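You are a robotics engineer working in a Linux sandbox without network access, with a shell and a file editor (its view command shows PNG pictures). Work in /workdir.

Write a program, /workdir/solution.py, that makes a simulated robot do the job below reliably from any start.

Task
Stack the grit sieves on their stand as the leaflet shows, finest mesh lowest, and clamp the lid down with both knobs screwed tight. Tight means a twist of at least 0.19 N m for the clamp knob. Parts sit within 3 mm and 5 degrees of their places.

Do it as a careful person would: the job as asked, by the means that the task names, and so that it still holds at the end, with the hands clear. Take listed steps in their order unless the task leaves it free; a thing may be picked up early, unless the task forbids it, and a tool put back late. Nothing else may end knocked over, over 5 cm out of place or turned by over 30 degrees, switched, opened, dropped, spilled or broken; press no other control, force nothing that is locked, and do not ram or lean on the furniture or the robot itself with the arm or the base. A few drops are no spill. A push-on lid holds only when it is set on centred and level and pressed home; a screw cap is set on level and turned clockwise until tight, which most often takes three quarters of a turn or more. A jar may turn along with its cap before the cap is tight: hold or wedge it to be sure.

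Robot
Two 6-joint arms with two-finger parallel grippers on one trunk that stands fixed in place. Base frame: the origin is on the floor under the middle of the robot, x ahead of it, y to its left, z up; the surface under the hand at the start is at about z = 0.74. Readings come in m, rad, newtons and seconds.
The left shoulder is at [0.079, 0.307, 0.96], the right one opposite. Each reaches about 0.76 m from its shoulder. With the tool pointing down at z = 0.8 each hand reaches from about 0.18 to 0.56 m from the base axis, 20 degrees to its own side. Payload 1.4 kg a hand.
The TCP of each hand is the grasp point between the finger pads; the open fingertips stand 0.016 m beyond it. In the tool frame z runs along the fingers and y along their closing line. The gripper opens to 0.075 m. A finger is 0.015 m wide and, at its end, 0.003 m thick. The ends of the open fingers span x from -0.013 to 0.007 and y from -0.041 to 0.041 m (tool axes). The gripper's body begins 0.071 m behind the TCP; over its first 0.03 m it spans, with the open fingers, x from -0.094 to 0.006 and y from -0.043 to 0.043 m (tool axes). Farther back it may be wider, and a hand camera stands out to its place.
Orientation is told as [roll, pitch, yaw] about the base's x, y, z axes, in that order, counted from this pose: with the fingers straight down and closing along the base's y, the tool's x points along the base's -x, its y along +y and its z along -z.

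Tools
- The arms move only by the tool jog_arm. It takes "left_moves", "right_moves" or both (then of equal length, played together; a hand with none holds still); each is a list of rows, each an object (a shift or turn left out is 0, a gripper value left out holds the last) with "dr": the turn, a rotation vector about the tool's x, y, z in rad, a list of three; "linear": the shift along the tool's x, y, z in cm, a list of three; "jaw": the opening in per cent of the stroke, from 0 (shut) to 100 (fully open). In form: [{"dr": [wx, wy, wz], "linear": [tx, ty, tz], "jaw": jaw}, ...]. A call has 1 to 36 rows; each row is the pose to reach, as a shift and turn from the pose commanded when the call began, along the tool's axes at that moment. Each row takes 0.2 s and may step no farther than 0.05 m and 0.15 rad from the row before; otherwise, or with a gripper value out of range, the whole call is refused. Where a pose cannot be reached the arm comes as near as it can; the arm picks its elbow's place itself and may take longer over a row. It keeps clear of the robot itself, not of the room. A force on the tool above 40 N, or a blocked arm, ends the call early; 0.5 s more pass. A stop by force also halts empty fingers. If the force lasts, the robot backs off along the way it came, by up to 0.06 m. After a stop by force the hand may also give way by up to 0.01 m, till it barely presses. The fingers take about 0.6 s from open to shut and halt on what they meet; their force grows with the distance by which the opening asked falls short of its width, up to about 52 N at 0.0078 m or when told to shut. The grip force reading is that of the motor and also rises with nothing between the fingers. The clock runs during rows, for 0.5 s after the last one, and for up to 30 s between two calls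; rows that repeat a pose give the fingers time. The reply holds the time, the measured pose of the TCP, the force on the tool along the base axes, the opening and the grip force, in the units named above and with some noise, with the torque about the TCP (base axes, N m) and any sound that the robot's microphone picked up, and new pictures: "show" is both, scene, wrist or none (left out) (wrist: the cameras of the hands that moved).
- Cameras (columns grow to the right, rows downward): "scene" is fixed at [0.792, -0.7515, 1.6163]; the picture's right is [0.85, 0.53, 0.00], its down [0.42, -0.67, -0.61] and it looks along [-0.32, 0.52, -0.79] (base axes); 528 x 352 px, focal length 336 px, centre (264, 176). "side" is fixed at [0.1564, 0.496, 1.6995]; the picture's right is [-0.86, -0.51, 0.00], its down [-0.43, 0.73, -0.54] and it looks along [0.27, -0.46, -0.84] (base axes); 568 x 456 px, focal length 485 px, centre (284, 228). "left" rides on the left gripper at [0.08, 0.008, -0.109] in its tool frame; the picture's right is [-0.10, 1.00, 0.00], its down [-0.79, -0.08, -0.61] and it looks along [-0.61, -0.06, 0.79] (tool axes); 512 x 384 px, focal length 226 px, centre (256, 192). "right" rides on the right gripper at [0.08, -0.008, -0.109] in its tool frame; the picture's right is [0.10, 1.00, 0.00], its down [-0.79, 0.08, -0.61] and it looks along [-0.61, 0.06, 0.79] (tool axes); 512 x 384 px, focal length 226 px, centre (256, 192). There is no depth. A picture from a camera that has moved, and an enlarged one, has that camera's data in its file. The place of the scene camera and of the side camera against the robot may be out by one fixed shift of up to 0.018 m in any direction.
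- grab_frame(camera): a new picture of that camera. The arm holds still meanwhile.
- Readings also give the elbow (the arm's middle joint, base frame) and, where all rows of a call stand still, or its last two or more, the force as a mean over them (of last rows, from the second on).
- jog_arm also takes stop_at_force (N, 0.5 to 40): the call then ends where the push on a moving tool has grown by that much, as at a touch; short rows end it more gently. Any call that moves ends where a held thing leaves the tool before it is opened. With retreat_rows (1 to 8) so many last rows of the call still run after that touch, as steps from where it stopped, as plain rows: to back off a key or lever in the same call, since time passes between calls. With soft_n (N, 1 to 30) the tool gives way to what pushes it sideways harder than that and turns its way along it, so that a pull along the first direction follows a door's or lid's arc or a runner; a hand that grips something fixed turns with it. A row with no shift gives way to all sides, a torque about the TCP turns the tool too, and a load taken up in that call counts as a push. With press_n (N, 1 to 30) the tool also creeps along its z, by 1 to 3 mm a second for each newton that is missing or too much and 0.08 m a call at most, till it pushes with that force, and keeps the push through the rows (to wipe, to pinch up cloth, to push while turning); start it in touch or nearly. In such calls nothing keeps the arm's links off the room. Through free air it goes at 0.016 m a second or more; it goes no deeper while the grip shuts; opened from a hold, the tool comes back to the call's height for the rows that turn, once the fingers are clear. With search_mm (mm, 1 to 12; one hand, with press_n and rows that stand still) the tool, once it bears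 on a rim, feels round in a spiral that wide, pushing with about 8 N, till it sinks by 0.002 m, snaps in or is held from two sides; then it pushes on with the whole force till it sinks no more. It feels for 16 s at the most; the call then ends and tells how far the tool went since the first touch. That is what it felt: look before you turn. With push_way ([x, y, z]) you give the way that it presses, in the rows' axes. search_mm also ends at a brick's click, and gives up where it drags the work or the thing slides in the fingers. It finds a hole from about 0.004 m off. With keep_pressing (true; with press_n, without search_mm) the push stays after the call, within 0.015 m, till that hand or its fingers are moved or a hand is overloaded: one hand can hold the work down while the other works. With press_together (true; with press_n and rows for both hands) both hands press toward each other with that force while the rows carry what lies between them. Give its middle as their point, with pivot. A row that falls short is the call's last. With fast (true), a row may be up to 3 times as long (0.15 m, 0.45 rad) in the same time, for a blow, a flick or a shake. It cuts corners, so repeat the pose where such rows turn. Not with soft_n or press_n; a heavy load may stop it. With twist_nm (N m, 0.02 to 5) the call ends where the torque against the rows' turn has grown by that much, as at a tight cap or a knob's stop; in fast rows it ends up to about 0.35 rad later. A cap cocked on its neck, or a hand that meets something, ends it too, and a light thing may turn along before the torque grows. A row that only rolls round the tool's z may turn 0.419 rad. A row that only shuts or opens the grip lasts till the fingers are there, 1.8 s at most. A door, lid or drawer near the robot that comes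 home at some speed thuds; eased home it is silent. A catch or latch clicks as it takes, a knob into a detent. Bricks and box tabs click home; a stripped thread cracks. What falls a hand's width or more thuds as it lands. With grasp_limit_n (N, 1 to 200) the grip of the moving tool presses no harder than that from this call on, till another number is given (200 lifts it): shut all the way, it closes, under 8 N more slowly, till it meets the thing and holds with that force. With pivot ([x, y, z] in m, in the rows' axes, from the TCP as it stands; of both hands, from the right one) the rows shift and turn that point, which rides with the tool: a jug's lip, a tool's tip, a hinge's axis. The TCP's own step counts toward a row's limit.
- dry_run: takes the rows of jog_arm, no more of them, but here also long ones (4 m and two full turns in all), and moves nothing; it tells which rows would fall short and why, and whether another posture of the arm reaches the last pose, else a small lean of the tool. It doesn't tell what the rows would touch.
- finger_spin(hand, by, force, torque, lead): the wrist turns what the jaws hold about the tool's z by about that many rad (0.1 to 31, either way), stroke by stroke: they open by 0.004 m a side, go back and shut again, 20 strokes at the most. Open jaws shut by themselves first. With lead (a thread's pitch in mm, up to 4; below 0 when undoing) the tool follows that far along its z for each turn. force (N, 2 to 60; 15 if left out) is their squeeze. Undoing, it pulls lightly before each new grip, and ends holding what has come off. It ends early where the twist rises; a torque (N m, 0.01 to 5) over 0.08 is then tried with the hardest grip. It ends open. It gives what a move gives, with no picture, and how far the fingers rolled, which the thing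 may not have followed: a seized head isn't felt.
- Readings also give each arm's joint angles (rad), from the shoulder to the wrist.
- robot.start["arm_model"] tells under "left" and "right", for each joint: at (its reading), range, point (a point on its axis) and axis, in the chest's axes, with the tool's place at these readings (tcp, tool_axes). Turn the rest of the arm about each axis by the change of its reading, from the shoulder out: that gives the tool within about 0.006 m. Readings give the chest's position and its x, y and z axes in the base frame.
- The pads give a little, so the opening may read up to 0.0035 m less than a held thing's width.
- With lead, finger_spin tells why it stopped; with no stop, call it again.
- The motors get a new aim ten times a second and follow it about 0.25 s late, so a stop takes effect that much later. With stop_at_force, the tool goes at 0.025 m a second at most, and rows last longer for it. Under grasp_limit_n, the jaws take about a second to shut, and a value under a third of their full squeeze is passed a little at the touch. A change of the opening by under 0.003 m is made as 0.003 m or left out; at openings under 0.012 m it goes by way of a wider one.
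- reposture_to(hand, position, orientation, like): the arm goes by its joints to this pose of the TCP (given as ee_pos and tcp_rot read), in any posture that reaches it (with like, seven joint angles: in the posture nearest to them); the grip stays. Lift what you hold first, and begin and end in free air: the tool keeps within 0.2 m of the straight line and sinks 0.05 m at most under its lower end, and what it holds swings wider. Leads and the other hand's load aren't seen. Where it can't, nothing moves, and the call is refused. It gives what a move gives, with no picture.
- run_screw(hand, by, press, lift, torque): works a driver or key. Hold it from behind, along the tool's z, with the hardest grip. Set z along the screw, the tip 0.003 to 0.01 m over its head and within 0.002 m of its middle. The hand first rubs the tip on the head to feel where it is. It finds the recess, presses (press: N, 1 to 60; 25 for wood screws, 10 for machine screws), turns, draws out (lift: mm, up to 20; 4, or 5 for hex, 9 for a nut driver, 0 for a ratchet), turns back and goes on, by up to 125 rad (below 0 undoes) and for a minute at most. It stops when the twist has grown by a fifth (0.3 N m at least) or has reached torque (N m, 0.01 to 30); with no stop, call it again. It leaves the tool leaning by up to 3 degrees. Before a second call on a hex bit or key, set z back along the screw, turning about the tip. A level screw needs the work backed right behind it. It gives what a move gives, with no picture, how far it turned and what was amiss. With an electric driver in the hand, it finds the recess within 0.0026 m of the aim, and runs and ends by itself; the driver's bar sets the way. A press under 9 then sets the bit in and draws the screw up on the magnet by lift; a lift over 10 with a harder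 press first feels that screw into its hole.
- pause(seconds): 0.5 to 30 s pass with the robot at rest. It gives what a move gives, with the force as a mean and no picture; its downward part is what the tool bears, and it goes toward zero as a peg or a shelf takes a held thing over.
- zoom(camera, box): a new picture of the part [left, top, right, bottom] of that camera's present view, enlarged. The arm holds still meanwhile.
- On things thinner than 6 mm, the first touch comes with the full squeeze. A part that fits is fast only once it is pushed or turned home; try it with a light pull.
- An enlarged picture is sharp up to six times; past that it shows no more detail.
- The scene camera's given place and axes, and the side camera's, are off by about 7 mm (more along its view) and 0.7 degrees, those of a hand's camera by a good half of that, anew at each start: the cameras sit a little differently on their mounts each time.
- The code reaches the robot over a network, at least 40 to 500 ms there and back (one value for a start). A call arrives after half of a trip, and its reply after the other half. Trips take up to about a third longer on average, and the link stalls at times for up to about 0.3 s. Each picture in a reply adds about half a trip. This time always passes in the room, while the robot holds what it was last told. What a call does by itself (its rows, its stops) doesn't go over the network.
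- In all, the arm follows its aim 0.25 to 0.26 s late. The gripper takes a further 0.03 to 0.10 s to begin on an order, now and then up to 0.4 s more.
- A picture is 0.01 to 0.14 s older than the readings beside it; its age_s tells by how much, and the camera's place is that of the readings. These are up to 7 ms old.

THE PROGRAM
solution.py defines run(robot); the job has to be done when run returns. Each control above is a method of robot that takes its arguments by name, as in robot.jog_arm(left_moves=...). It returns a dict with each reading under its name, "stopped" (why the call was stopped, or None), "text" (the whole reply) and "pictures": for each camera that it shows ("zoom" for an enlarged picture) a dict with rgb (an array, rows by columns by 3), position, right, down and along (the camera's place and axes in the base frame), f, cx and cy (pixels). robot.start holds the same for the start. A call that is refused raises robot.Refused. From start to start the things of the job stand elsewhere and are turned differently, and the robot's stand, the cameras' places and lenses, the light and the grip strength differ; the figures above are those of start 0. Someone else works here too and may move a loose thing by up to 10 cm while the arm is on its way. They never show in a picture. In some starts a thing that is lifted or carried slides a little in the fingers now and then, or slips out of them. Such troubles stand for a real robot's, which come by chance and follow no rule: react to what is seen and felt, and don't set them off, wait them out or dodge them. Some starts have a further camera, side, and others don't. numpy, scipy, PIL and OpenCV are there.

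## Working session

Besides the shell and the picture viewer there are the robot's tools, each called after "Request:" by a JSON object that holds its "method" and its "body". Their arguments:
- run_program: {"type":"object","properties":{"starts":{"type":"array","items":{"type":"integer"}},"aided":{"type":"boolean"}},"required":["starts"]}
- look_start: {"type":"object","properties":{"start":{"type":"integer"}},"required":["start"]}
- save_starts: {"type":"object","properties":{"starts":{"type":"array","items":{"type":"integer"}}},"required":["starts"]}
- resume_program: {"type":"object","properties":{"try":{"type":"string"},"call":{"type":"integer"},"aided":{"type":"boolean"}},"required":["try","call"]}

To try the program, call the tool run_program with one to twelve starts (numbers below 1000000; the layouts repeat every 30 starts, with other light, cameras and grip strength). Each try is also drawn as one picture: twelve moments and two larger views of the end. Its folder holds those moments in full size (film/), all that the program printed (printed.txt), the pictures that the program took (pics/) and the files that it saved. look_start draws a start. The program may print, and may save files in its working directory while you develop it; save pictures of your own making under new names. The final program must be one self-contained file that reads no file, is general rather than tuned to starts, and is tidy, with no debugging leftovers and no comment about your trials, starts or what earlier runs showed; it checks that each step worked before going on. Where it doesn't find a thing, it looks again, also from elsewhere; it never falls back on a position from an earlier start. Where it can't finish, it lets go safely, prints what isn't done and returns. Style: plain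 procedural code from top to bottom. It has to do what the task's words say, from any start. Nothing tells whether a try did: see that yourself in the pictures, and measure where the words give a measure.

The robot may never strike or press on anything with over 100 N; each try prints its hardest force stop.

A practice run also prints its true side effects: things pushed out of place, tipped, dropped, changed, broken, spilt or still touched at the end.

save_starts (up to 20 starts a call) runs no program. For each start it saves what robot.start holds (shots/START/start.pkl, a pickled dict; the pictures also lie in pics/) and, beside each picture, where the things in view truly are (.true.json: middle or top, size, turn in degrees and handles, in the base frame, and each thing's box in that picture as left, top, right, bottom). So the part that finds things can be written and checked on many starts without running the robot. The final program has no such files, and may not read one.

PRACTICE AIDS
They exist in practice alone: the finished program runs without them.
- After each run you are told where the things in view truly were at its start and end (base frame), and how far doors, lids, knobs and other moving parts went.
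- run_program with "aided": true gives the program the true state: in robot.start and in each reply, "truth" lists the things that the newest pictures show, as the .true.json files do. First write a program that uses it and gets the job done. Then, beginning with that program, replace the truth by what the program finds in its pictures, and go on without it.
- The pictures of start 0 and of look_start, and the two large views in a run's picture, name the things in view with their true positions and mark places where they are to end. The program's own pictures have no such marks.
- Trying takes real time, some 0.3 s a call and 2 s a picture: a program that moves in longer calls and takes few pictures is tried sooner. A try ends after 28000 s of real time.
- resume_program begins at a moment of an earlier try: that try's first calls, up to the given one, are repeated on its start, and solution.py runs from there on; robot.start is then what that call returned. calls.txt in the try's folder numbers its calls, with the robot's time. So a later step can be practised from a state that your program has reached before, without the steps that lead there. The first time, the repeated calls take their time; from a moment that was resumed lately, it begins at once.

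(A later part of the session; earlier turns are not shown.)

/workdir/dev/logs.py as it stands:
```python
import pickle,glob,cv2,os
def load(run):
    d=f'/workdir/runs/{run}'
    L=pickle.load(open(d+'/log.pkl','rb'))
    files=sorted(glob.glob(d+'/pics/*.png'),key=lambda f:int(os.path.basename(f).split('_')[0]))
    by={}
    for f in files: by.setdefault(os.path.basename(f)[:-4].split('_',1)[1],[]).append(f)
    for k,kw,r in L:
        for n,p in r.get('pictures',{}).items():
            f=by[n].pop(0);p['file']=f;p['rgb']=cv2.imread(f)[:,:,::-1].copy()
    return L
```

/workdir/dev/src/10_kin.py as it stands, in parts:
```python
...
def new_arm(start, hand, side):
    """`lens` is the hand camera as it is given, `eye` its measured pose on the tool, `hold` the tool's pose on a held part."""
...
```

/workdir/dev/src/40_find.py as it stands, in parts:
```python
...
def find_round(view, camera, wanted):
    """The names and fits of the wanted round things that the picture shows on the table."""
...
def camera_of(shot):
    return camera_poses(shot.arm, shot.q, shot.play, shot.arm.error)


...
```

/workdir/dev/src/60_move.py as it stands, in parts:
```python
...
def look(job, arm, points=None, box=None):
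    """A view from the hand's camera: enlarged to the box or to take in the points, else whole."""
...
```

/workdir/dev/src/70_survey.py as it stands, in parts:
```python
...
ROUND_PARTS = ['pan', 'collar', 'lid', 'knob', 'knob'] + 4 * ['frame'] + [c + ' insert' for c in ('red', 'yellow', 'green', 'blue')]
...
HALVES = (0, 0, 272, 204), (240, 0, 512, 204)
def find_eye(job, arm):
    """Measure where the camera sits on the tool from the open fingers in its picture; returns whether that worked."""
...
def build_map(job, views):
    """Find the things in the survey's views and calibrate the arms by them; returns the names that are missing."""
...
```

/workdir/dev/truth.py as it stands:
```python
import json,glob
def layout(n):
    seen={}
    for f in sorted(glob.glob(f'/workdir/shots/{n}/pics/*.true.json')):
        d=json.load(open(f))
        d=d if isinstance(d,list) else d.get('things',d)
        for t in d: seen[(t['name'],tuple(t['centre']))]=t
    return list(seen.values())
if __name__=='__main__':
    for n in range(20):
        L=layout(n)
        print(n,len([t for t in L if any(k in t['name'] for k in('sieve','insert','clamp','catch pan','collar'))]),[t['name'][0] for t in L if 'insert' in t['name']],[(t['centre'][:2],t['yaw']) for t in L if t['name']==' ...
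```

Request:
{"method": "run_program", "body": {"starts": [0,2,5,7,8,9,11,12,13,15,16,18], "aided": true}}

```text
start 0: the program ran to its end; ended at 1493 s after 655 calls; force stops 0; side effects: none; picture: runs/020_start0/film.png
truly, at the start (base frame, m): sieve stand middle [0.46, -0.093, 0.863], turned -88.0 degrees; catch pan middle [0.406, 0.072, 0.757], turned -90.0 degrees; sieve frame middle [0.612, -0.028, 0.758], turned -87.0 degrees; red mesh insert middle [0.544, -0.282, 0.752], turned 84.0 degrees; sieve frame middle [0.613, 0.168, 0.758], turned 44.0 degrees; yellow mesh insert middle [0.353, -0.45, 0.752], turned 171.0 degrees; sieve frame middle [0.602, 0.314, 0.758], turned -63.0 degrees; green mesh insert middle [0.418, -0.265, 0.752], turned -100.0 degrees; sieve frame middle [0.396, 0.216, 0.758], turned 94.0 degrees; blue mesh insert middle [0.485, -0.412, 0.752], turned -91.0 degrees; filling collar middle [0.435, 0.42, 0.762], turned -5.0 degrees; sieve lid middle [0.6, -0.593, 0.755], turned 14.0 degrees; clamp bar middle [0.312, -0.134, 0.746], turned 83.0 degrees; clamp knob middle [0.301, -0.288, 0.747], turned 163.0 degrees; clamp knob middle [0.461, -0.519, 0.747], turned 54.0 degrees; small blue echeveria middle [0.386, 0.771, 0.77], turned -90.0 degrees
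truly, at the end (base frame, m): sieve stand middle [0.46, -0.093, 0.863], turned -88.0 degrees; catch pan middle [0.46, -0.093, 0.773], turned -116.0 degrees; sieve frame middle [0.461, -0.093, 0.8], turned -114.0 degrees; red mesh insert middle [0.46, -0.092, 0.802], turned 79.0 degrees; sieve frame middle [0.461, -0.093, 0.828], turned -2.0 degrees; yellow mesh insert middle [0.462, -0.093, 0.83], turned -150.0 degrees; sieve frame middle [0.46, -0.093, 0.884], turned -103.0 degrees; green mesh insert middle [0.459, -0.094, 0.858], turned -90.0 degrees; sieve frame middle [0.46, -0.093, 0.856], turned 50.0 degrees; blue mesh insert middle [0.46, -0.093, 0.886], turned -52.0 degrees; filling collar middle [0.46, -0.093, 0.916], turned -68.0 degrees; sieve lid middle [0.461, -0.093, 0.945], turned 76.0 degrees; clamp bar middle [0.46, -0.094, 0.967], turned 91.0 degrees; clamp knob middle [0.462, -0.171, 0.98], turned 135.0 degrees; clamp knob middle [0.457, -0.015, 0.98], turned 87.0 degrees
The sieves are stacked and clamped.

start 2: the program ran to its end; ended at 1257 s after 648 calls; force stops 0; side effects: none; picture: runs/020_start2/film.png
truly, at the start (base frame, m): sieve stand middle [0.496, -0.2, 0.863], turned -90.0 degrees; catch pan middle [0.334, -0.02, 0.757], turned -22.0 degrees; sieve frame middle [0.344, -0.192, 0.758], turned 44.0 degrees; red mesh insert middle [0.546, -0.416, 0.752], turned -68.0 degrees; sieve frame middle [0.497, 0.058, 0.758], turned -150.0 degrees; yellow mesh insert middle [0.411, -0.541, 0.752], turned -8.0 degrees; sieve frame middle [0.702, 0.251, 0.758], turned 146.0 degrees; green mesh insert middle [0.419, -0.418, 0.752], turned 102.0 degrees; sieve frame middle [0.358, 0.099, 0.758], turned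 5.0 degrees; blue mesh insert middle [0.618, -0.535, 0.752], turned 121.0 degrees; filling collar middle [0.429, 0.215, 0.762], turned 14.0 degrees; sieve lid middle [0.554, -0.69, 0.755], turned 116.0 degrees; clamp bar middle [0.651, -0.216, 0.746], turned 100.0 degrees; clamp knob middle [0.3, -0.413, 0.747], turned 75.0 degrees; clamp knob middle [0.524, -0.542, 0.747], turned 38.0 degrees
truly, at the end (base frame, m): sieve stand middle [0.496, -0.2, 0.863], turned -90.0 degrees; catch pan middle [0.497, -0.2, 0.773], turned -24.0 degrees; sieve frame middle [0.497, -0.2, 0.8], turned 63.0 degrees; red mesh insert middle [0.497, -0.201, 0.802], turned -53.0 degrees; sieve frame middle [0.497, -0.2, 0.828], turned -115.0 degrees; yellow mesh insert middle [0.496, -0.199, 0.83], turned 31.0 degrees; sieve frame middle [0.497, -0.201, 0.884], turned 88.0 degrees; green mesh insert middle [0.496, -0.2, 0.858], turned 126.0 degrees; sieve frame middle [0.497, -0.201, 0.856], turned 11.0 degrees; blue mesh insert middle [0.498, -0.201, 0.886], turned 160.0 degrees; filling collar middle [0.497, -0.2, 0.916], turned -23.0 degrees; sieve lid middle [0.497, -0.2, 0.945], turned 170.0 degrees; clamp bar middle [0.496, -0.2, 0.967], turned -90.0 degrees; clamp knob middle [0.496, -0.278, 0.98], turned 100.0 degrees; clamp knob middle [0.496, -0.122, 0.98], turned 64.0 degrees; small blue echeveria middle [0.386, 0.671, 0.77], turned -90.0 degrees
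The sieves are stacked and clamped.

start 5: the program ran to its end; ended at 1553 s after 668 calls; force stops 0; side effects: none; picture: runs/020_start5/film.png
truly, at the start (base frame, m): sieve stand middle [0.406, 0.14, 0.863], turned 4.0 degrees; catch pan middle [0.264, 0.269, 0.757], turned 95.0 degrees; sieve frame middle [0.404, 0.435, 0.758], turned 30.0 degrees; red mesh insert middle [0.53, -0.08, 0.752], turned -6.0 degrees; sieve frame middle [0.571, 0.408, 0.758], turned -9.0 degrees; yellow mesh insert middle [0.288, -0.171, 0.752], turned 73.0 degrees; sieve frame middle [0.485, 0.568, 0.758], turned 91.0 degrees; green mesh insert middle [0.568, 0.064, 0.752], turned 5.0 degrees; sieve frame middle [0.271, 0.431, 0.758], turned 176.0 degrees; blue mesh insert middle [0.403, -0.112, 0.752], turned 7.0 degrees; filling collar middle [0.366, 0.572, 0.762], turned 50.0 degrees; sieve lid middle [0.445, -0.287, 0.755], turned -33.0 degrees; clamp bar middle [0.238, 0.109, 0.746], turned 88.0 degrees; clamp knob middle [0.56, -0.417, 0.747], turned -168.0 degrees; clamp knob middle [0.531, -0.188, 0.747], turned 154.0 degrees
truly, at the end (base frame, m): sieve stand middle [0.406, 0.14, 0.863], turned 4.0 degrees; catch pan middle [0.407, 0.14, 0.773], turned 119.0 degrees; sieve frame middle [0.407, 0.14, 0.8], turned -14.0 degrees; red mesh insert middle [0.408, 0.14, 0.802], turned 50.0 degrees; sieve frame middle [0.408, 0.14, 0.828], turned -36.0 degrees; yellow mesh insert middle [0.408, 0.141, 0.83], turned 107.0 degrees; sieve frame middle [0.408, 0.14, 0.884], turned 73.0 degrees; green mesh insert middle [0.408, 0.139, 0.858], turned -74.0 degrees; sieve frame middle [0.408, 0.14, 0.856], turned 138.0 degrees; blue mesh insert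 middle [0.408, 0.14, 0.886], turned -12.0 degrees; filling collar middle [0.407, 0.141, 0.916], turned -29.0 degrees; sieve lid middle [0.407, 0.141, 0.945], turned 17.0 degrees; clamp bar middle [0.406, 0.141, 0.967], turned -176.0 degrees; clamp knob middle [0.328, 0.135, 0.98], turned -113.0 degrees; clamp knob middle [0.484, 0.145, 0.98], turned -168.0 degrees
The sieves are stacked and clamped.

start 7: the program ran to its end; ended at 1459 s after 675 calls; force stops 0; side effects: none; picture: runs/020_start7/film.png
truly, at the start (base frame, m): sieve stand middle [0.459, 0.057, 0.863], turned -92.0 degrees; catch pan middle [0.289, 0.209, 0.757], turned 109.0 degrees; sieve frame middle [0.546, 0.231, 0.758], turned -10.0 degrees; red mesh insert middle [0.32, 0.046, 0.752], turned -78.0 degrees; sieve frame middle [0.611, 0.367, 0.758], turned 40.0 degrees; yellow mesh insert middle [0.281, -0.29, 0.752], turned -20.0 degrees; sieve frame middle [0.49, 0.517, 0.758], turned -128.0 degrees; green mesh insert middle [0.295, -0.126, 0.752], turned 70.0 degrees; sieve frame middle [0.433, 0.366, 0.758], turned -115.0 degrees; blue mesh insert middle [0.546, -0.24, 0.752], turned -112.0 degrees; filling collar middle [0.282, 0.436, 0.762], turned 47.0 degrees; sieve lid middle [0.532, -0.364, 0.755], turned 162.0 degrees; clamp bar middle [0.485, -0.122, 0.746], turned -156.0 degrees; clamp knob middle [0.449, -0.246, 0.747], turned 28.0 degrees; clamp knob middle [0.376, -0.46, 0.747], turned 131.0 degrees; leaflet middle [0.726, 0.027, 0.873], turned -89.0 degrees
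truly, at the end (base frame, m): sieve stand middle [0.459, 0.057, 0.863], turned -92.0 degrees; catch pan middle [0.46, 0.057, 0.773], turned 40.0 degrees; sieve frame middle [0.46, 0.056, 0.8], turned -59.0 degrees; red mesh insert middle [0.46, 0.056, 0.802], turned -19.0 degrees; sieve frame middle [0.462, 0.056, 0.856], turned -39.0 degrees; yellow mesh insert middle [0.461, 0.054, 0.83], turned 25.0 degrees; sieve frame middle [0.462, 0.056, 0.884], turned 108.0 degrees; green mesh insert middle [0.461, 0.056, 0.858], turned 129.0 degrees; sieve frame middle [0.461, 0.055, 0.828], turned 158.0 degrees; blue mesh insert middle [0.464, 0.057, 0.886], turned -108.0 degrees; filling collar middle [0.462, 0.057, 0.916], turned -42.0 degrees; sieve lid middle [0.462, 0.058, 0.945], turned -147.0 degrees; clamp bar middle [0.459, 0.057, 0.967], turned 88.0 degrees; clamp knob middle [0.462, 0.135, 0.98], turned 67.0 degrees; clamp knob middle [0.457, -0.021, 0.98], turned 171.0 degrees
The sieves are stacked and clamped.

start 8: the program ran to its end; ended at 1500 s after 707 calls; force stops 1, the hardest at 40 N; side effects: none; picture: runs/020_start8/film.png
truly, at the start (base frame, m): sieve stand middle [0.486, 0.125, 0.863], turned -115.0 degrees; catch pan middle [0.379, 0.331, 0.757], turned -82.0 degrees; sieve frame middle [0.529, 0.31, 0.758], turned 79.0 degrees; red mesh insert middle [0.267, -0.054, 0.752], turned 34.0 degrees; sieve frame middle [0.437, 0.452, 0.758], turned -82.0 degrees; yellow mesh insert middle [0.3, -0.235, 0.752], turned -87.0 degrees; sieve frame middle [0.317, 0.516, 0.758], turned -176.0 degrees; green mesh insert middle [0.402, -0.071, 0.752], turned 152.0 degrees; sieve frame middle [0.236, 0.385, 0.758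], turned -62.0 degrees; blue mesh insert middle [0.303, -0.357, 0.752], turned -71.0 degrees; filling collar middle [0.404, 0.647, 0.762], turned -94.0 degrees; sieve lid middle [0.53, -0.12, 0.755], turned -162.0 degrees; clamp bar middle [0.296, 0.14, 0.746], turned -86.0 degrees; clamp knob middle [0.578, -0.259, 0.747], turned -52.0 degrees; clamp knob middle [0.421, -0.268, 0.747], turned -166.0 degrees; leaflet middle [0.699, 0.096, 0.873], turned -90.0 degrees
truly, at the end (base frame, m): sieve stand middle [0.486, 0.125, 0.863], turned -115.0 degrees; catch pan middle [0.486, 0.125, 0.773], turned -118.0 degrees; sieve frame middle [0.487, 0.125, 0.8], turned 87.0 degrees; red mesh insert middle [0.487, 0.125, 0.802], turned 76.0 degrees; sieve frame middle [0.487, 0.125, 0.828], turned -90.0 degrees; yellow mesh insert middle [0.488, 0.124, 0.83], turned -20.0 degrees; sieve frame middle [0.486, 0.125, 0.884], turned -174.0 degrees; green mesh insert middle [0.486, 0.124, 0.858], turned 178.0 degrees; sieve frame middle [0.486, 0.124, 0.856], turned 7.0 degrees; blue mesh insert middle [0.486, 0.125, 0.886], turned 9.0 degrees; filling collar middle [0.486, 0.125, 0.916], turned -122.0 degrees; sieve lid middle [0.486, 0.124, 0.945], turned -143.0 degrees; clamp bar middle [0.485, 0.126, 0.967], turned -116.0 degrees; clamp knob middle [0.519, 0.196, 0.98], turned 4.0 degrees; clamp knob middle [0.452, 0.055, 0.98], turned -142.0 degrees
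The sieves are stacked and clamped.

start 9: the program ran to its end; ended at 1499 s after 659 calls; force stops 0; side effects: none; picture: runs/020_start9/film.png
truly, at the start (base frame, m): sieve stand middle [0.468, 0.135, 0.863], turned -88.0 degrees; catch pan middle [0.31, 0.234, 0.757], turned -108.0 degrees; sieve frame middle [0.283, 0.071, 0.758], turned -79.0 degrees; red mesh insert middle [0.604, 0.049, 0.752], turned -15.0 degrees; sieve frame middle [0.485, 0.358, 0.758], turned -142.0 degrees; yellow mesh insert middle [0.352, -0.219, 0.752], turned -177.0 degrees; sieve frame middle [0.606, 0.538, 0.758], turned 119.0 degrees; green mesh insert middle [0.302, -0.103, 0.752], turned 139.0 degrees; sieve frame middle [0.341, 0.371, 0.758], turned -24.0 degrees; blue mesh insert middle [0.367, -0.369, 0.752], turned -124.0 degrees; filling collar middle [0.387, 0.498, 0.762], turned 110.0 degrees; sieve lid middle [0.522, -0.341, 0.755], turned 165.0 degrees; clamp bar middle [0.545, -0.103, 0.746], turned -154.0 degrees; clamp knob middle [0.445, -0.011, 0.747], turned 98.0 degrees; clamp knob middle [0.607, -0.242, 0.747], turned -32.0 degrees
truly, at the end (base frame, m): sieve stand middle [0.468, 0.135, 0.863], turned -88.0 degrees; catch pan middle [0.468, 0.136, 0.773], turned -124.0 degrees; sieve frame middle [0.468, 0.135, 0.8], turned -80.0 degrees; red mesh insert middle [0.468, 0.135, 0.802], turned -28.0 degrees; sieve frame middle [0.468, 0.134, 0.828], turned 157.0 degrees; yellow mesh insert middle [0.468, 0.133, 0.83], turned -125.0 degrees; sieve frame middle [0.469, 0.135, 0.884], turned 63.0 degrees; green mesh insert middle [0.469, 0.134, 0.858], turned -160.0 degrees; sieve frame middle [0.469, 0.134, 0.856],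 turned -101.0 degrees; blue mesh insert middle [0.469, 0.136, 0.886], turned -85.0 degrees; filling collar middle [0.468, 0.136, 0.916], turned 32.0 degrees; sieve lid middle [0.468, 0.135, 0.945], turned -149.0 degrees; clamp bar middle [0.468, 0.136, 0.967], turned 91.0 degrees; clamp knob middle [0.47, 0.057, 0.98], turned 81.0 degrees; clamp knob middle [0.465, 0.213, 0.98], turned 29.0 degrees
The sieves are stacked and clamped.

start 11: the program ran to its end; ended at 1776 s after 942 calls; force stops 0; side effects: none; picture: runs/020_start11/film.png
truly, at the start (base frame, m): sieve stand middle [0.488, 0.104, 0.863], turned -87.0 degrees; catch pan middle [0.301, -0.007, 0.757], turned 103.0 degrees; sieve frame middle [0.447, 0.289, 0.758], turned -115.0 degrees; red mesh insert middle [0.613, -0.091, 0.752], turned 58.0 degrees; sieve frame middle [0.58, 0.414, 0.758], turned 73.0 degrees; yellow mesh insert middle [0.621, 0.077, 0.752], turned -106.0 degrees; sieve frame middle [0.363, 0.421, 0.758], turned -86.0 degrees; green mesh insert middle [0.314, 0.17, 0.752], turned -172.0 degrees; sieve frame middle [0.322, 0.282, 0.758], turned 174.0 degrees; blue mesh insert middle [0.348, -0.394, 0.752], turned 155.0 degrees; filling collar middle [0.348, 0.544, 0.762], turned -136.0 degrees; sieve lid middle [0.594, -0.322, 0.755], turned 86.0 degrees; clamp bar middle [0.386, 0.1, 0.746], turned -90.0 degrees; clamp knob middle [0.524, -0.209, 0.747], turned -71.0 degrees; clamp knob middle [0.356, -0.141, 0.747], turned 124.0 degrees
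truly, at the end (base frame, m): sieve stand middle [0.488, 0.104, 0.863], turned -86.0 degrees; catch pan middle [0.488, 0.104, 0.773], turned 117.0 degrees; sieve frame middle [0.488, 0.105, 0.8], turned -155.0 degrees; red mesh insert middle [0.488, 0.105, 0.802], turned 49.0 degrees; sieve frame middle [0.488, 0.104, 0.856], turned -16.0 degrees; yellow mesh insert middle [0.489, 0.104, 0.83], turned -98.0 degrees; sieve frame middle [0.489, 0.103, 0.884], turned -162.0 degrees; green mesh insert middle [0.488, 0.103, 0.858], turned -133.0 degrees; sieve frame middle [0.489, 0.104, 0.828], turned 114.0 degrees; blue mesh insert middle [0.489, 0.104, 0.886], turned -143.0 degrees; filling collar middle [0.488, 0.104, 0.916], turned 147.0 degrees; sieve lid middle [0.488, 0.104, 0.945], turned 125.0 degrees; clamp bar middle [0.488, 0.104, 0.967], turned -87.0 degrees; clamp knob middle [0.483, 0.182, 0.98], turned -18.0 degrees; clamp knob middle [0.492, 0.026, 0.98], turned 123.0 degrees
The sieves are stacked and clamped.

start 12: the program ran to its end; ended at 1474 s after 776 calls; force stops 0; side effects: none; picture: runs/020_start12/film.png
truly, at the start (base frame, m): sieve stand middle [0.513, 0.11, 0.863], turned 58.0 degrees; catch pan middle [0.47, 0.288, 0.757], turned -83.0 degrees; sieve frame middle [0.593, 0.356, 0.758], turned -1.0 degrees; red mesh insert middle [0.307, -0.093, 0.752], turned 158.0 degrees; sieve frame middle [0.348, 0.436, 0.758], turned 81.0 degrees; yellow mesh insert middle [0.567, -0.109, 0.752], turned -58.0 degrees; sieve frame middle [0.602, 0.557, 0.758], turned 4.0 degrees; green mesh insert middle [0.343, 0.058, 0.752], turned -68.0 degrees; sieve frame middle [0.48, 0.424, 0.758], turned 71.0 degrees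; blue mesh insert middle [0.347, -0.315, 0.752], turned -176.0 degrees; filling collar middle [0.373, 0.578, 0.762], turned 126.0 degrees; sieve lid middle [0.728, -0.165, 0.755], turned -110.0 degrees; clamp bar middle [0.306, 0.23, 0.746], turned 101.0 degrees; clamp knob middle [0.431, -0.203, 0.747], turned -49.0 degrees; clamp knob middle [0.39, -0.051, 0.747], turned -97.0 degrees
truly, at the end (base frame, m): sieve stand middle [0.513, 0.11, 0.863], turned 58.0 degrees; catch pan middle [0.514, 0.109, 0.773], turned -73.0 degrees; sieve frame middle [0.514, 0.109, 0.8], turned -7.0 degrees; red mesh insert middle [0.514, 0.108, 0.802], turned -175.0 degrees; sieve frame middle [0.515, 0.108, 0.856], turned 79.0 degrees; yellow mesh insert middle [0.513, 0.108, 0.83], turned -106.0 degrees; sieve frame middle [0.515, 0.109, 0.884], turned -25.0 degrees; green mesh insert middle [0.515, 0.107, 0.858], turned -56.0 degrees; sieve frame middle [0.514, 0.108, 0.828], turned 87.0 degrees; blue mesh insert middle [0.515, 0.108, 0.886], turned -103.0 degrees; filling collar middle [0.515, 0.11, 0.916], turned 88.0 degrees; sieve lid middle [0.515, 0.111, 0.945], turned -53.0 degrees; clamp bar middle [0.512, 0.111, 0.967], turned 58.0 degrees; clamp knob middle [0.472, 0.044, 0.98], turned -43.0 degrees; clamp knob middle [0.554, 0.176, 0.98], turned -78.0 degrees
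The sieves are stacked and clamped.

start 13: the program did not end by itself; ended at 87 s after 48 calls; force stops 0; side effects: none; picture: runs/020_start13/film.png
truly, at the start (base frame, m): sieve stand middle [0.496, 0.1, 0.863], turned -90.0 degrees; catch pan middle [0.31, 0.263, 0.757], turned 8.0 degrees; sieve frame middle [0.45, 0.265, 0.758], turned -95.0 degrees; red mesh insert middle [0.312, -0.149, 0.752], turned -10.0 degrees; sieve frame middle [0.626, 0.101, 0.758], turned 89.0 degrees; yellow mesh insert middle [0.528, -0.297, 0.752], turned 42.0 degrees; sieve frame middle [0.597, 0.326, 0.758], turned 166.0 degrees; green mesh insert middle [0.426, -0.152, 0.752], turned -121.0 degrees; sieve frame middle [0.362, 0.386, 0.758], turned 153.0 degrees; blue mesh insert middle [0.331, -0.299, 0.752], turned -126.0 degrees; filling collar middle [0.682, 0.493, 0.762], turned 171.0 degrees; sieve lid middle [0.673, -0.297, 0.755], turned 161.0 degrees; clamp bar middle [0.335, 0.023, 0.746], turned 62.0 degrees; clamp knob middle [0.557, -0.122, 0.747], turned 139.0 degrees; clamp knob middle [0.43, -0.41, 0.747], turned 102.0 degrees
truly, at the end (base frame, m): sieve stand middle [0.496, 0.1, 0.863], turned -90.0 degrees; catch pan middle [0.31, 0.263, 0.757], turned 8.0 degrees; sieve frame middle [0.45, 0.265, 0.758], turned -95.0 degrees; red mesh insert middle [0.312, -0.149, 0.752], turned -10.0 degrees; sieve frame middle [0.626, 0.101, 0.758], turned 89.0 degrees; yellow mesh insert middle [0.528, -0.297, 0.752], turned 42.0 degrees; sieve frame middle [0.597, 0.326, 0.758], turned 166.0 degrees; green mesh insert middle [0.426, -0.152, 0.752], turned -121.0 degrees; sieve frame middle [0.362, 0.386, 0.758], turned 153.0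 degrees; blue mesh insert middle [0.331, -0.299, 0.752], turned -126.0 degrees; filling collar middle [0.682, 0.493, 0.762], turned 171.0 degrees; sieve lid middle [0.673, -0.297, 0.755], turned 161.0 degrees; clamp bar middle [0.335, 0.023, 0.746], turned 62.0 degrees; clamp knob middle [0.557, -0.122, 0.747], turned 139.0 degrees; clamp knob middle [0.43, -0.41, 0.747], turned 102.0 degrees

start 15: the program ran to its end; ended at 1480 s after 792 calls; force stops 0; side effects: none; picture: runs/020_start15/film.png
truly, at the start (base frame, m): sieve stand middle [0.579, 0.002, 0.863], turned -87.0 degrees; catch pan middle [0.399, 0.209, 0.757], turned -91.0 degrees; sieve frame middle [0.533, 0.181, 0.758], turned -85.0 degrees; red mesh insert middle [0.565, -0.176, 0.752], turned -76.0 degrees; sieve frame middle [0.571, 0.326, 0.758], turned 73.0 degrees; yellow mesh insert middle [0.4, -0.379, 0.752], turned 104.0 degrees; sieve frame middle [0.49, 0.516, 0.758], turned 33.0 degrees; green mesh insert middle [0.399, -0.191, 0.752], turned -116.0 degrees; sieve frame middle [0.457, 0.039, 0.758], turned 180.0 degrees; blue mesh insert middle [0.524, -0.284, 0.752], turned -103.0 degrees; filling collar middle [0.391, 0.362, 0.762], turned -126.0 degrees; sieve lid middle [0.531, -0.41, 0.755], turned -34.0 degrees; clamp bar middle [0.341, -0.009, 0.746], turned -113.0 degrees; clamp knob middle [0.373, -0.303, 0.747], turned -89.0 degrees; clamp knob middle [0.305, -0.214, 0.747], turned 11.0 degrees
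truly, at the end (base frame, m): sieve stand middle [0.579, 0.002, 0.863], turned -87.0 degrees; catch pan middle [0.58, 0.002, 0.773], turned -113.0 degrees; sieve frame middle [0.581, 0.002, 0.828], turned -110.0 degrees; red mesh insert middle [0.581, 0.002, 0.802], turned -89.0 degrees; sieve frame middle [0.582, 0.001, 0.856], turned 30.0 degrees; yellow mesh insert middle [0.582, 0.002, 0.83], turned 130.0 degrees; sieve frame middle [0.582, 0.001, 0.884], turned -11.0 degrees; green mesh insert middle [0.582, 0.0, 0.858], turned -53.0 degrees; sieve frame middle [0.581, 0.001, 0.8], turned 174.0 degrees; blue mesh insert middle [0.583, 0.002, 0.886], turned -71.0 degrees; filling collar middle [0.583, 0.002, 0.916], turned -163.0 degrees; sieve lid middle [0.583, 0.003, 0.945], turned 7.0 degrees; clamp bar middle [0.58, 0.002, 0.967], turned -87.0 degrees; clamp knob middle [0.618, 0.055, 0.763], turned 170.0 degrees; clamp knob middle [0.583, -0.076, 0.988], turned -29.0 degrees
Not done: could not seat the knob

start 16: the program ran to its end; ended at 1572 s after 688 calls; force stops 0; side effects: none; picture: runs/020_start16/film.png
truly, at the start (base frame, m): sieve stand middle [0.496, 0.1, 0.863], turned -90.0 degrees; catch pan middle [0.35, 0.262, 0.757], turned 52.0 degrees; sieve frame middle [0.491, 0.283, 0.758], turned -87.0 degrees; red mesh insert middle [0.541, -0.093, 0.752], turned -146.0 degrees; sieve frame middle [0.626, 0.366, 0.758], turned -82.0 degrees; yellow mesh insert middle [0.35, 0.1, 0.752], turned 134.0 degrees; sieve frame middle [0.613, 0.524, 0.758], turned -49.0 degrees; green mesh insert middle [0.35, -0.149, 0.752], turned -147.0 degrees; sieve frame middle [0.388, 0.421, 0.758], turned 111.0 degrees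; blue mesh insert middle [0.525, -0.256, 0.752], turned 140.0 degrees; filling collar middle [0.458, 0.58, 0.762], turned 41.0 degrees; sieve lid middle [0.352, -0.341, 0.755], turned 138.0 degrees; clamp bar middle [0.597, 0.145, 0.746], turned 88.0 degrees; clamp knob middle [0.433, -0.186, 0.747], turned 173.0 degrees; clamp knob middle [0.329, -0.244, 0.747], turned -175.0 degrees
truly, at the end (base frame, m): sieve stand middle [0.496, 0.1, 0.863], turned -90.0 degrees; catch pan middle [0.497, 0.1, 0.773], turned 18.0 degrees; sieve frame middle [0.497, 0.1, 0.8], turned -114.0 degrees; red mesh insert middle [0.497, 0.099, 0.802], turned -132.0 degrees; sieve frame middle [0.498, 0.1, 0.828], turned -154.0 degrees; yellow mesh insert middle [0.498, 0.099, 0.83], turned 155.0 degrees; sieve frame middle [0.498, 0.1, 0.884], turned -151.0 degrees; green mesh insert middle [0.498, 0.099, 0.858], turned -96.0 degrees; sieve frame middle [0.498, 0.099, 0.856], turned 17.0 degrees; blue mesh insert middle [0.498, 0.101, 0.886], turned 155.0 degrees; filling collar middle [0.497, 0.1, 0.916], turned -48.0 degrees; sieve lid middle [0.497, 0.101, 0.945], turned -159.0 degrees; clamp bar middle [0.496, 0.101, 0.967], turned -90.0 degrees; clamp knob middle [0.496, 0.178, 0.98], turned -171.0 degrees; clamp knob middle [0.496, 0.022, 0.98], turned -165.0 degrees
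The sieves are stacked and clamped.

start 18: the program ran to its end; ended at 2105 s after 992 calls; force stops 0; side effects: none; picture: runs/020_start18/film.png
truly, at the start (base frame, m): sieve stand middle [0.557, 0.003, 0.863], turned -95.0 degrees; catch pan middle [0.374, 0.168, 0.757], turned 71.0 degrees; sieve frame middle [0.488, 0.187, 0.758], turned -88.0 degrees; red mesh insert middle [0.575, -0.167, 0.752], turned 162.0 degrees; sieve frame middle [0.5, 0.326, 0.758], turned -119.0 degrees; yellow mesh insert middle [0.457, -0.18, 0.752], turned 142.0 degrees; sieve frame middle [0.647, 0.399, 0.758], turned -164.0 degrees; green mesh insert middle [0.33, -0.179, 0.752], turned 15.0 degrees; sieve frame middle [0.3, 0.282, 0.758], turned -179.0 degrees; blue mesh insert middle [0.54, -0.291, 0.752], turned 89.0 degrees; filling collar middle [0.368, 0.446, 0.762], turned 91.0 degrees; sieve lid middle [0.505, -0.405, 0.755], turned 46.0 degrees; clamp bar middle [0.374, -0.029, 0.746], turned -38.0 degrees; clamp knob middle [0.355, -0.431, 0.747], turned -145.0 degrees; clamp knob middle [0.372, -0.346, 0.747], turned 141.0 degrees
truly, at the end (base frame, m): sieve stand middle [0.557, 0.004, 0.863], turned -95.0 degrees; catch pan middle [0.558, 0.004, 0.773], turned 71.0 degrees; sieve frame middle [0.558, 0.004, 0.8], turned -134.0 degrees; red mesh insert middle [0.558, 0.003, 0.802], turned 151.0 degrees; sieve frame middle [0.559, 0.003, 0.828], turned 174.0 degrees; yellow mesh insert middle [0.56, 0.004, 0.83], turned -166.0 degrees; sieve frame middle [0.561, 0.004, 0.884], turned 141.0 degrees; green mesh insert middle [0.561, 0.005, 0.858], turned 66.0 degrees; sieve frame middle [0.56, 0.004, 0.856], turned 137.0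 degrees; blue mesh insert middle [0.562, 0.005, 0.886], turned 98.0 degrees; filling collar middle [0.561, 0.005, 0.916], turned 30.0 degrees; sieve lid middle [0.562, 0.006, 0.945], turned 80.0 degrees; clamp bar middle [0.556, 0.003, 0.967], turned 85.0 degrees; clamp knob middle [0.551, -0.074, 0.98], turned -122.0 degrees; clamp knob middle [0.563, 0.081, 0.98], turned -156.0 degrees
The sieves are stacked and clamped.
```

```bash
cd /workdir/dev; ls /workdir/runs/020_start13; cat /workdir/runs/020_start13/printed.txt | tail; tail -5 /workdir/runs/020_start13/trace.txt | cut -c1-200; grep -h 'real time' /workdir/runs/020*/trace.txt | tr '\n' ';'; echo; grep -H 'DROPPED\|MOVED\|NOT SEATED\|REFUSED\|SOUND' /workdir/runs/020*/trace.txt | sed 's/.*020_//; s/.trace.txt:/ /' | cut -c1-110
```

```text
calls.txt
film
film.png
pics
printed.txt
solution.py
trace.txt
34   jog r 9 None  err [-2.6 2.0 -1.4] F [-0.7 -1.5 0] M [-0.01 0.02 -0.01] w 75.1 
37   jog r 9 None  err [2.1 0.6 -0] F [1.0 0.6 0.3] M [-0.03 -0.01 0.05] w 75.1 
40   jog r 12 None  err [0.5 -1.8 -0.4] F [-0.1 -0.9 0.3] M [0 0.03 -0.01] w 75.1 
43   jog r 9 None  err [1.9 -0.5 -0.7] F [0.4 0.5 1.1] M [-0.02 -0.03 0] w 75.1 
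46   jog r 15 None  err [-0.1 -0 0.6] F [-0.6 0.5 0.1] M [0.04 0 -0.01] w 75.1 
655 real time 3378.4 cpu 116.5;942 real time 3775.1 cpu 177.5;776 real time 3417.5 cpu 134.4;792 real time 2209.3 cpu 150.0;688 real time 3598.8 cpu 120.0;992 real time 4985.1 cpu 159.3;648 real time 3252.6 cpu 112.3;668 real time 3911.1 cpu 114.5;675 real time 3469.2 cpu 112.1;707 real time 3395.1 cpu 126.1;659 real time 3548.8 cpu 120.6;
start15 51 MOVED frame [0.549 0.18] [0.569 0.176 0.734] score 0.356
start15 73 MOVED frame [0.47 0.038] [0.478 0.098 0.741] score 0.416
start15 702 SOUND heard: thud
start16 175 MOVED frame [0.4 0.418] [0.335 0.462 0.734] score 0.379
start16 229 SOUND heard: thud
start16 229 DROPPED frame [0.538 0.293 0.915]
start16 233 MOVED frame [0.547 0.334] [0.551 0.348 0.737] score 0.417
start18 493 NOT SEATED
start2 300 MOVED bar [0.65 -0.211] [0.627 -0.21 0.74] score 0.845
start7 55 MOVED pan [0.29 0.214] [0.259 0.281 0.74] score 0.627
start8 58 MOVED pan [0.391 0.332] [0.342 0.279 0.738] score 0.568
```

```bash
cd /workdir/dev && free -m; cat /sys/fs/cgroup/memory.max /sys/fs/cgroup/memory.peak /sys/fs/cgroup/memory.events 2>/dev/null; dmesg 2>/dev/null | tail -5; tail -3 /workdir/runs/020_start13/calls.txt; ls -la --time-style=full-iso /workdir/runs/020_start13 /workdir/runs/020_start13/pics | awk '{print $7,$9}' | sort | tail -12; cat t1.py | head -40
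```

```text
               total        used        free      shared  buff/cache   available
Mem:            3984         364        3362          13         495        3619
Swap:              0           0           0
46 86.0 s jog_arm
47 86.2 s zoom
48 86.8 s zoom
00:00:00.000000000 063_zoom.png
00:00:00.000000000 calls.txt
00:00:00.000000000 film.png
09:16:42.331836488 solution.py
09:16:42.633032563 printed.txt
09:17:10.438655965 ..
09:19:15.398661236 trace.txt
09:21:27.034666788 .
09:21:27.034666788 pics
09:21:31.990666997 film
09:21:32.502667019 .
09:21:32.502667019 ..
from lib import *
ROUND=['pan']+['frame']*4+[c+' insert' for c in('red','yellow','green','blue')]+['collar','lid','knob','knob']
for n in map(int,sys.argv[1:]):
    L=load(f'008_start{n}');parts=truth_parts(layout(n));last=None
    job=Record(arms=[new_arm(L[0][2],'left',-1.),new_arm(L[0][2],'right',1.)],sightings=[]);A={a.hand:a for a in job.arms}
    views=[];t0=time.time()
    for k,kw,r in L[1:]:
        if k=='jog_arm':
            last=r
            for a in job.arms:
                q=joints(a.side,inv(mount(a.side))@read_pose(r,a.hand));a.play=np.clip(a.play-(q[0]-a.q[0]),-PLAY,PLAY);a.q=q
        if k=='zoom':
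            a=A[kw['camera']];v=make_view(r['pictures']['zoom']);v.arm,v.q,v.play=a,a.q,a.play
            if kw['box'][0]==156:
                if last[a.hand+'_grip_width']>.07: a.eye=inv(locate(v,OPEN_FINGERS,inv(a.eye),.003,.008,.006).T)
            else: views.append(v)
    for v in views:
        hide_gripper(v,inv(v.arm.eye),.075)
        v.found=find_round(v,camera_of(v),sorted(set(ROUND)))
        for name,f in v.found: add_sighting(job,v,name,f)
    t1=time.time()
    gather(job,ROUND,.06);calibrate(job,(60,30,15,8,4))
    spots=gather(job,ROUND,.015);calibrate(job)
    t2=time.time()
    for name in('stand','bar','leaflet'):
        T=find_flat(views,[camera_of(v) for v in views],name)
        if T is None: print('no',name);continue
        sp=new_spot(name,T);spots.append(sp);sc=[]
        for v in views:
            f=locate(v,SHAPES[name],inv(camera_of(v))@T,.004,.004,.025)
            if f and f.share>.35:
                sc.append(round(f.score,2));v.found.append((name,f))
                if f.score>.3: add_sighting(job,v,name,f,sp)
        print(name,T[:2,3],round(np.degrees(yaw_of(T))),np.array(sc))
    calibrate(job)
    print(n,'time',round(t1-t0),round(t2-t1),round(time.time()-t2),'sightings',len(job.sightings),'unused',[(s.name,round(s.score,2),(camera_of(s)@s.T)[:3,3].round(3)) for s in job.sightings if not s.spot])
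    P=np.array([sp.T[:2,3] for sp in spots if sp.name!='leaflet']);Q=np.array([min((T[:2,3] for nm,T in parts if nm==sp.name),key=lambda p:np.linalg.norm(p-sp.T[:2,3])) for sp in spots if sp.name!='leaflet'])
    a,b=P-P.mean(0),Q-Q.mean(0);th=np.arctan2((a[:,0]*b[:,1]-a[:,1]*b[:,0]).sum(),(a*b).sum());res=a@rot(2,th)[:2,:2].T-b
    print('  spots',len(spots),'shift',(P-Q).mean(0)*1000,'yaw',np.degrees(th).round(2),'res',(np.linalg.norm(res,axis=1)*1000).round(1),'count',[sum(s.spot is sp for s in job.sightings) for sp in spots],'leaf',spots[-1].T[:2,3],np.degrees(yaw_of(spots[-1].T)).round(1))
    grid_save([cv2.resize(overlay(v,[(shape_of(nm),f.T,(0,255,0)) for nm,f in v.found]),None,fx=.6,fy=.6,interpolation=cv2.INTER_AREA) for v in views],6,f'/tmp/s{n}.png')
```

```bash
cd /workdir/dev && cat > s1.py <<'EOF'
from lib import *
import lib,json,resource
lib.trace=lambda *a,**k:None
def pic(f):
    p=json.load(open(f[:-4]+'.json'));p['rgb']=cv2.imread(f)[:,:,::-1].copy();return p
d='/workdir/runs/020_start13/pics/'
print(json.load(open(d+'063_zoom.json')))
print(resource.getrusage(0).ru_maxrss//1024,'MB at start')
st=pickle.load(open('/workdir/shots/13/start.pkl','rb'))
job=Record(arms=[new_arm(st,'left',-1.),new_arm(st,'right',1.)],sightings=[])
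fs=sorted(glob.glob(d+'*zoom.png'));print(len(fs))
views=[]
for i,f in enumerate(fs):
    arm=job.arms[i>=15]
    job.robot=Record(zoom=lambda **k:{'pictures':{'zoom':pic(f)}})
    if i%15==0: find_eye(job,arm);continue
    views.append(look(job,arm,box=HALVES[0]));views[-1].found=find_round(views[-1],camera_of(views[-1]),sorted(set(ROUND_PARTS)))
print(resource.getrusage(0).ru_maxrss//1024,'MB after views')
print(build_map(job,views),resource.getrusage(0).ru_maxrss//1024,'MB after map')
EOF
OMP_NUM_THREADS=1 python s1.py 2>&1 | cut -c1-400
```

```text
{'position': [0.1617, -0.3442, 1.1291], 'right': [0.2487, 0.9685, -0.0141], 'down': [0.7061, -0.1712, 0.6872], 'along': [0.663, -0.1809, -0.7264], 'f': 424.4, 'cx': 30.1, 'cy': 361.4, 'age_s': 0.038}
89 MB at start
30
409 MB after views
[] 478 MB after map
```

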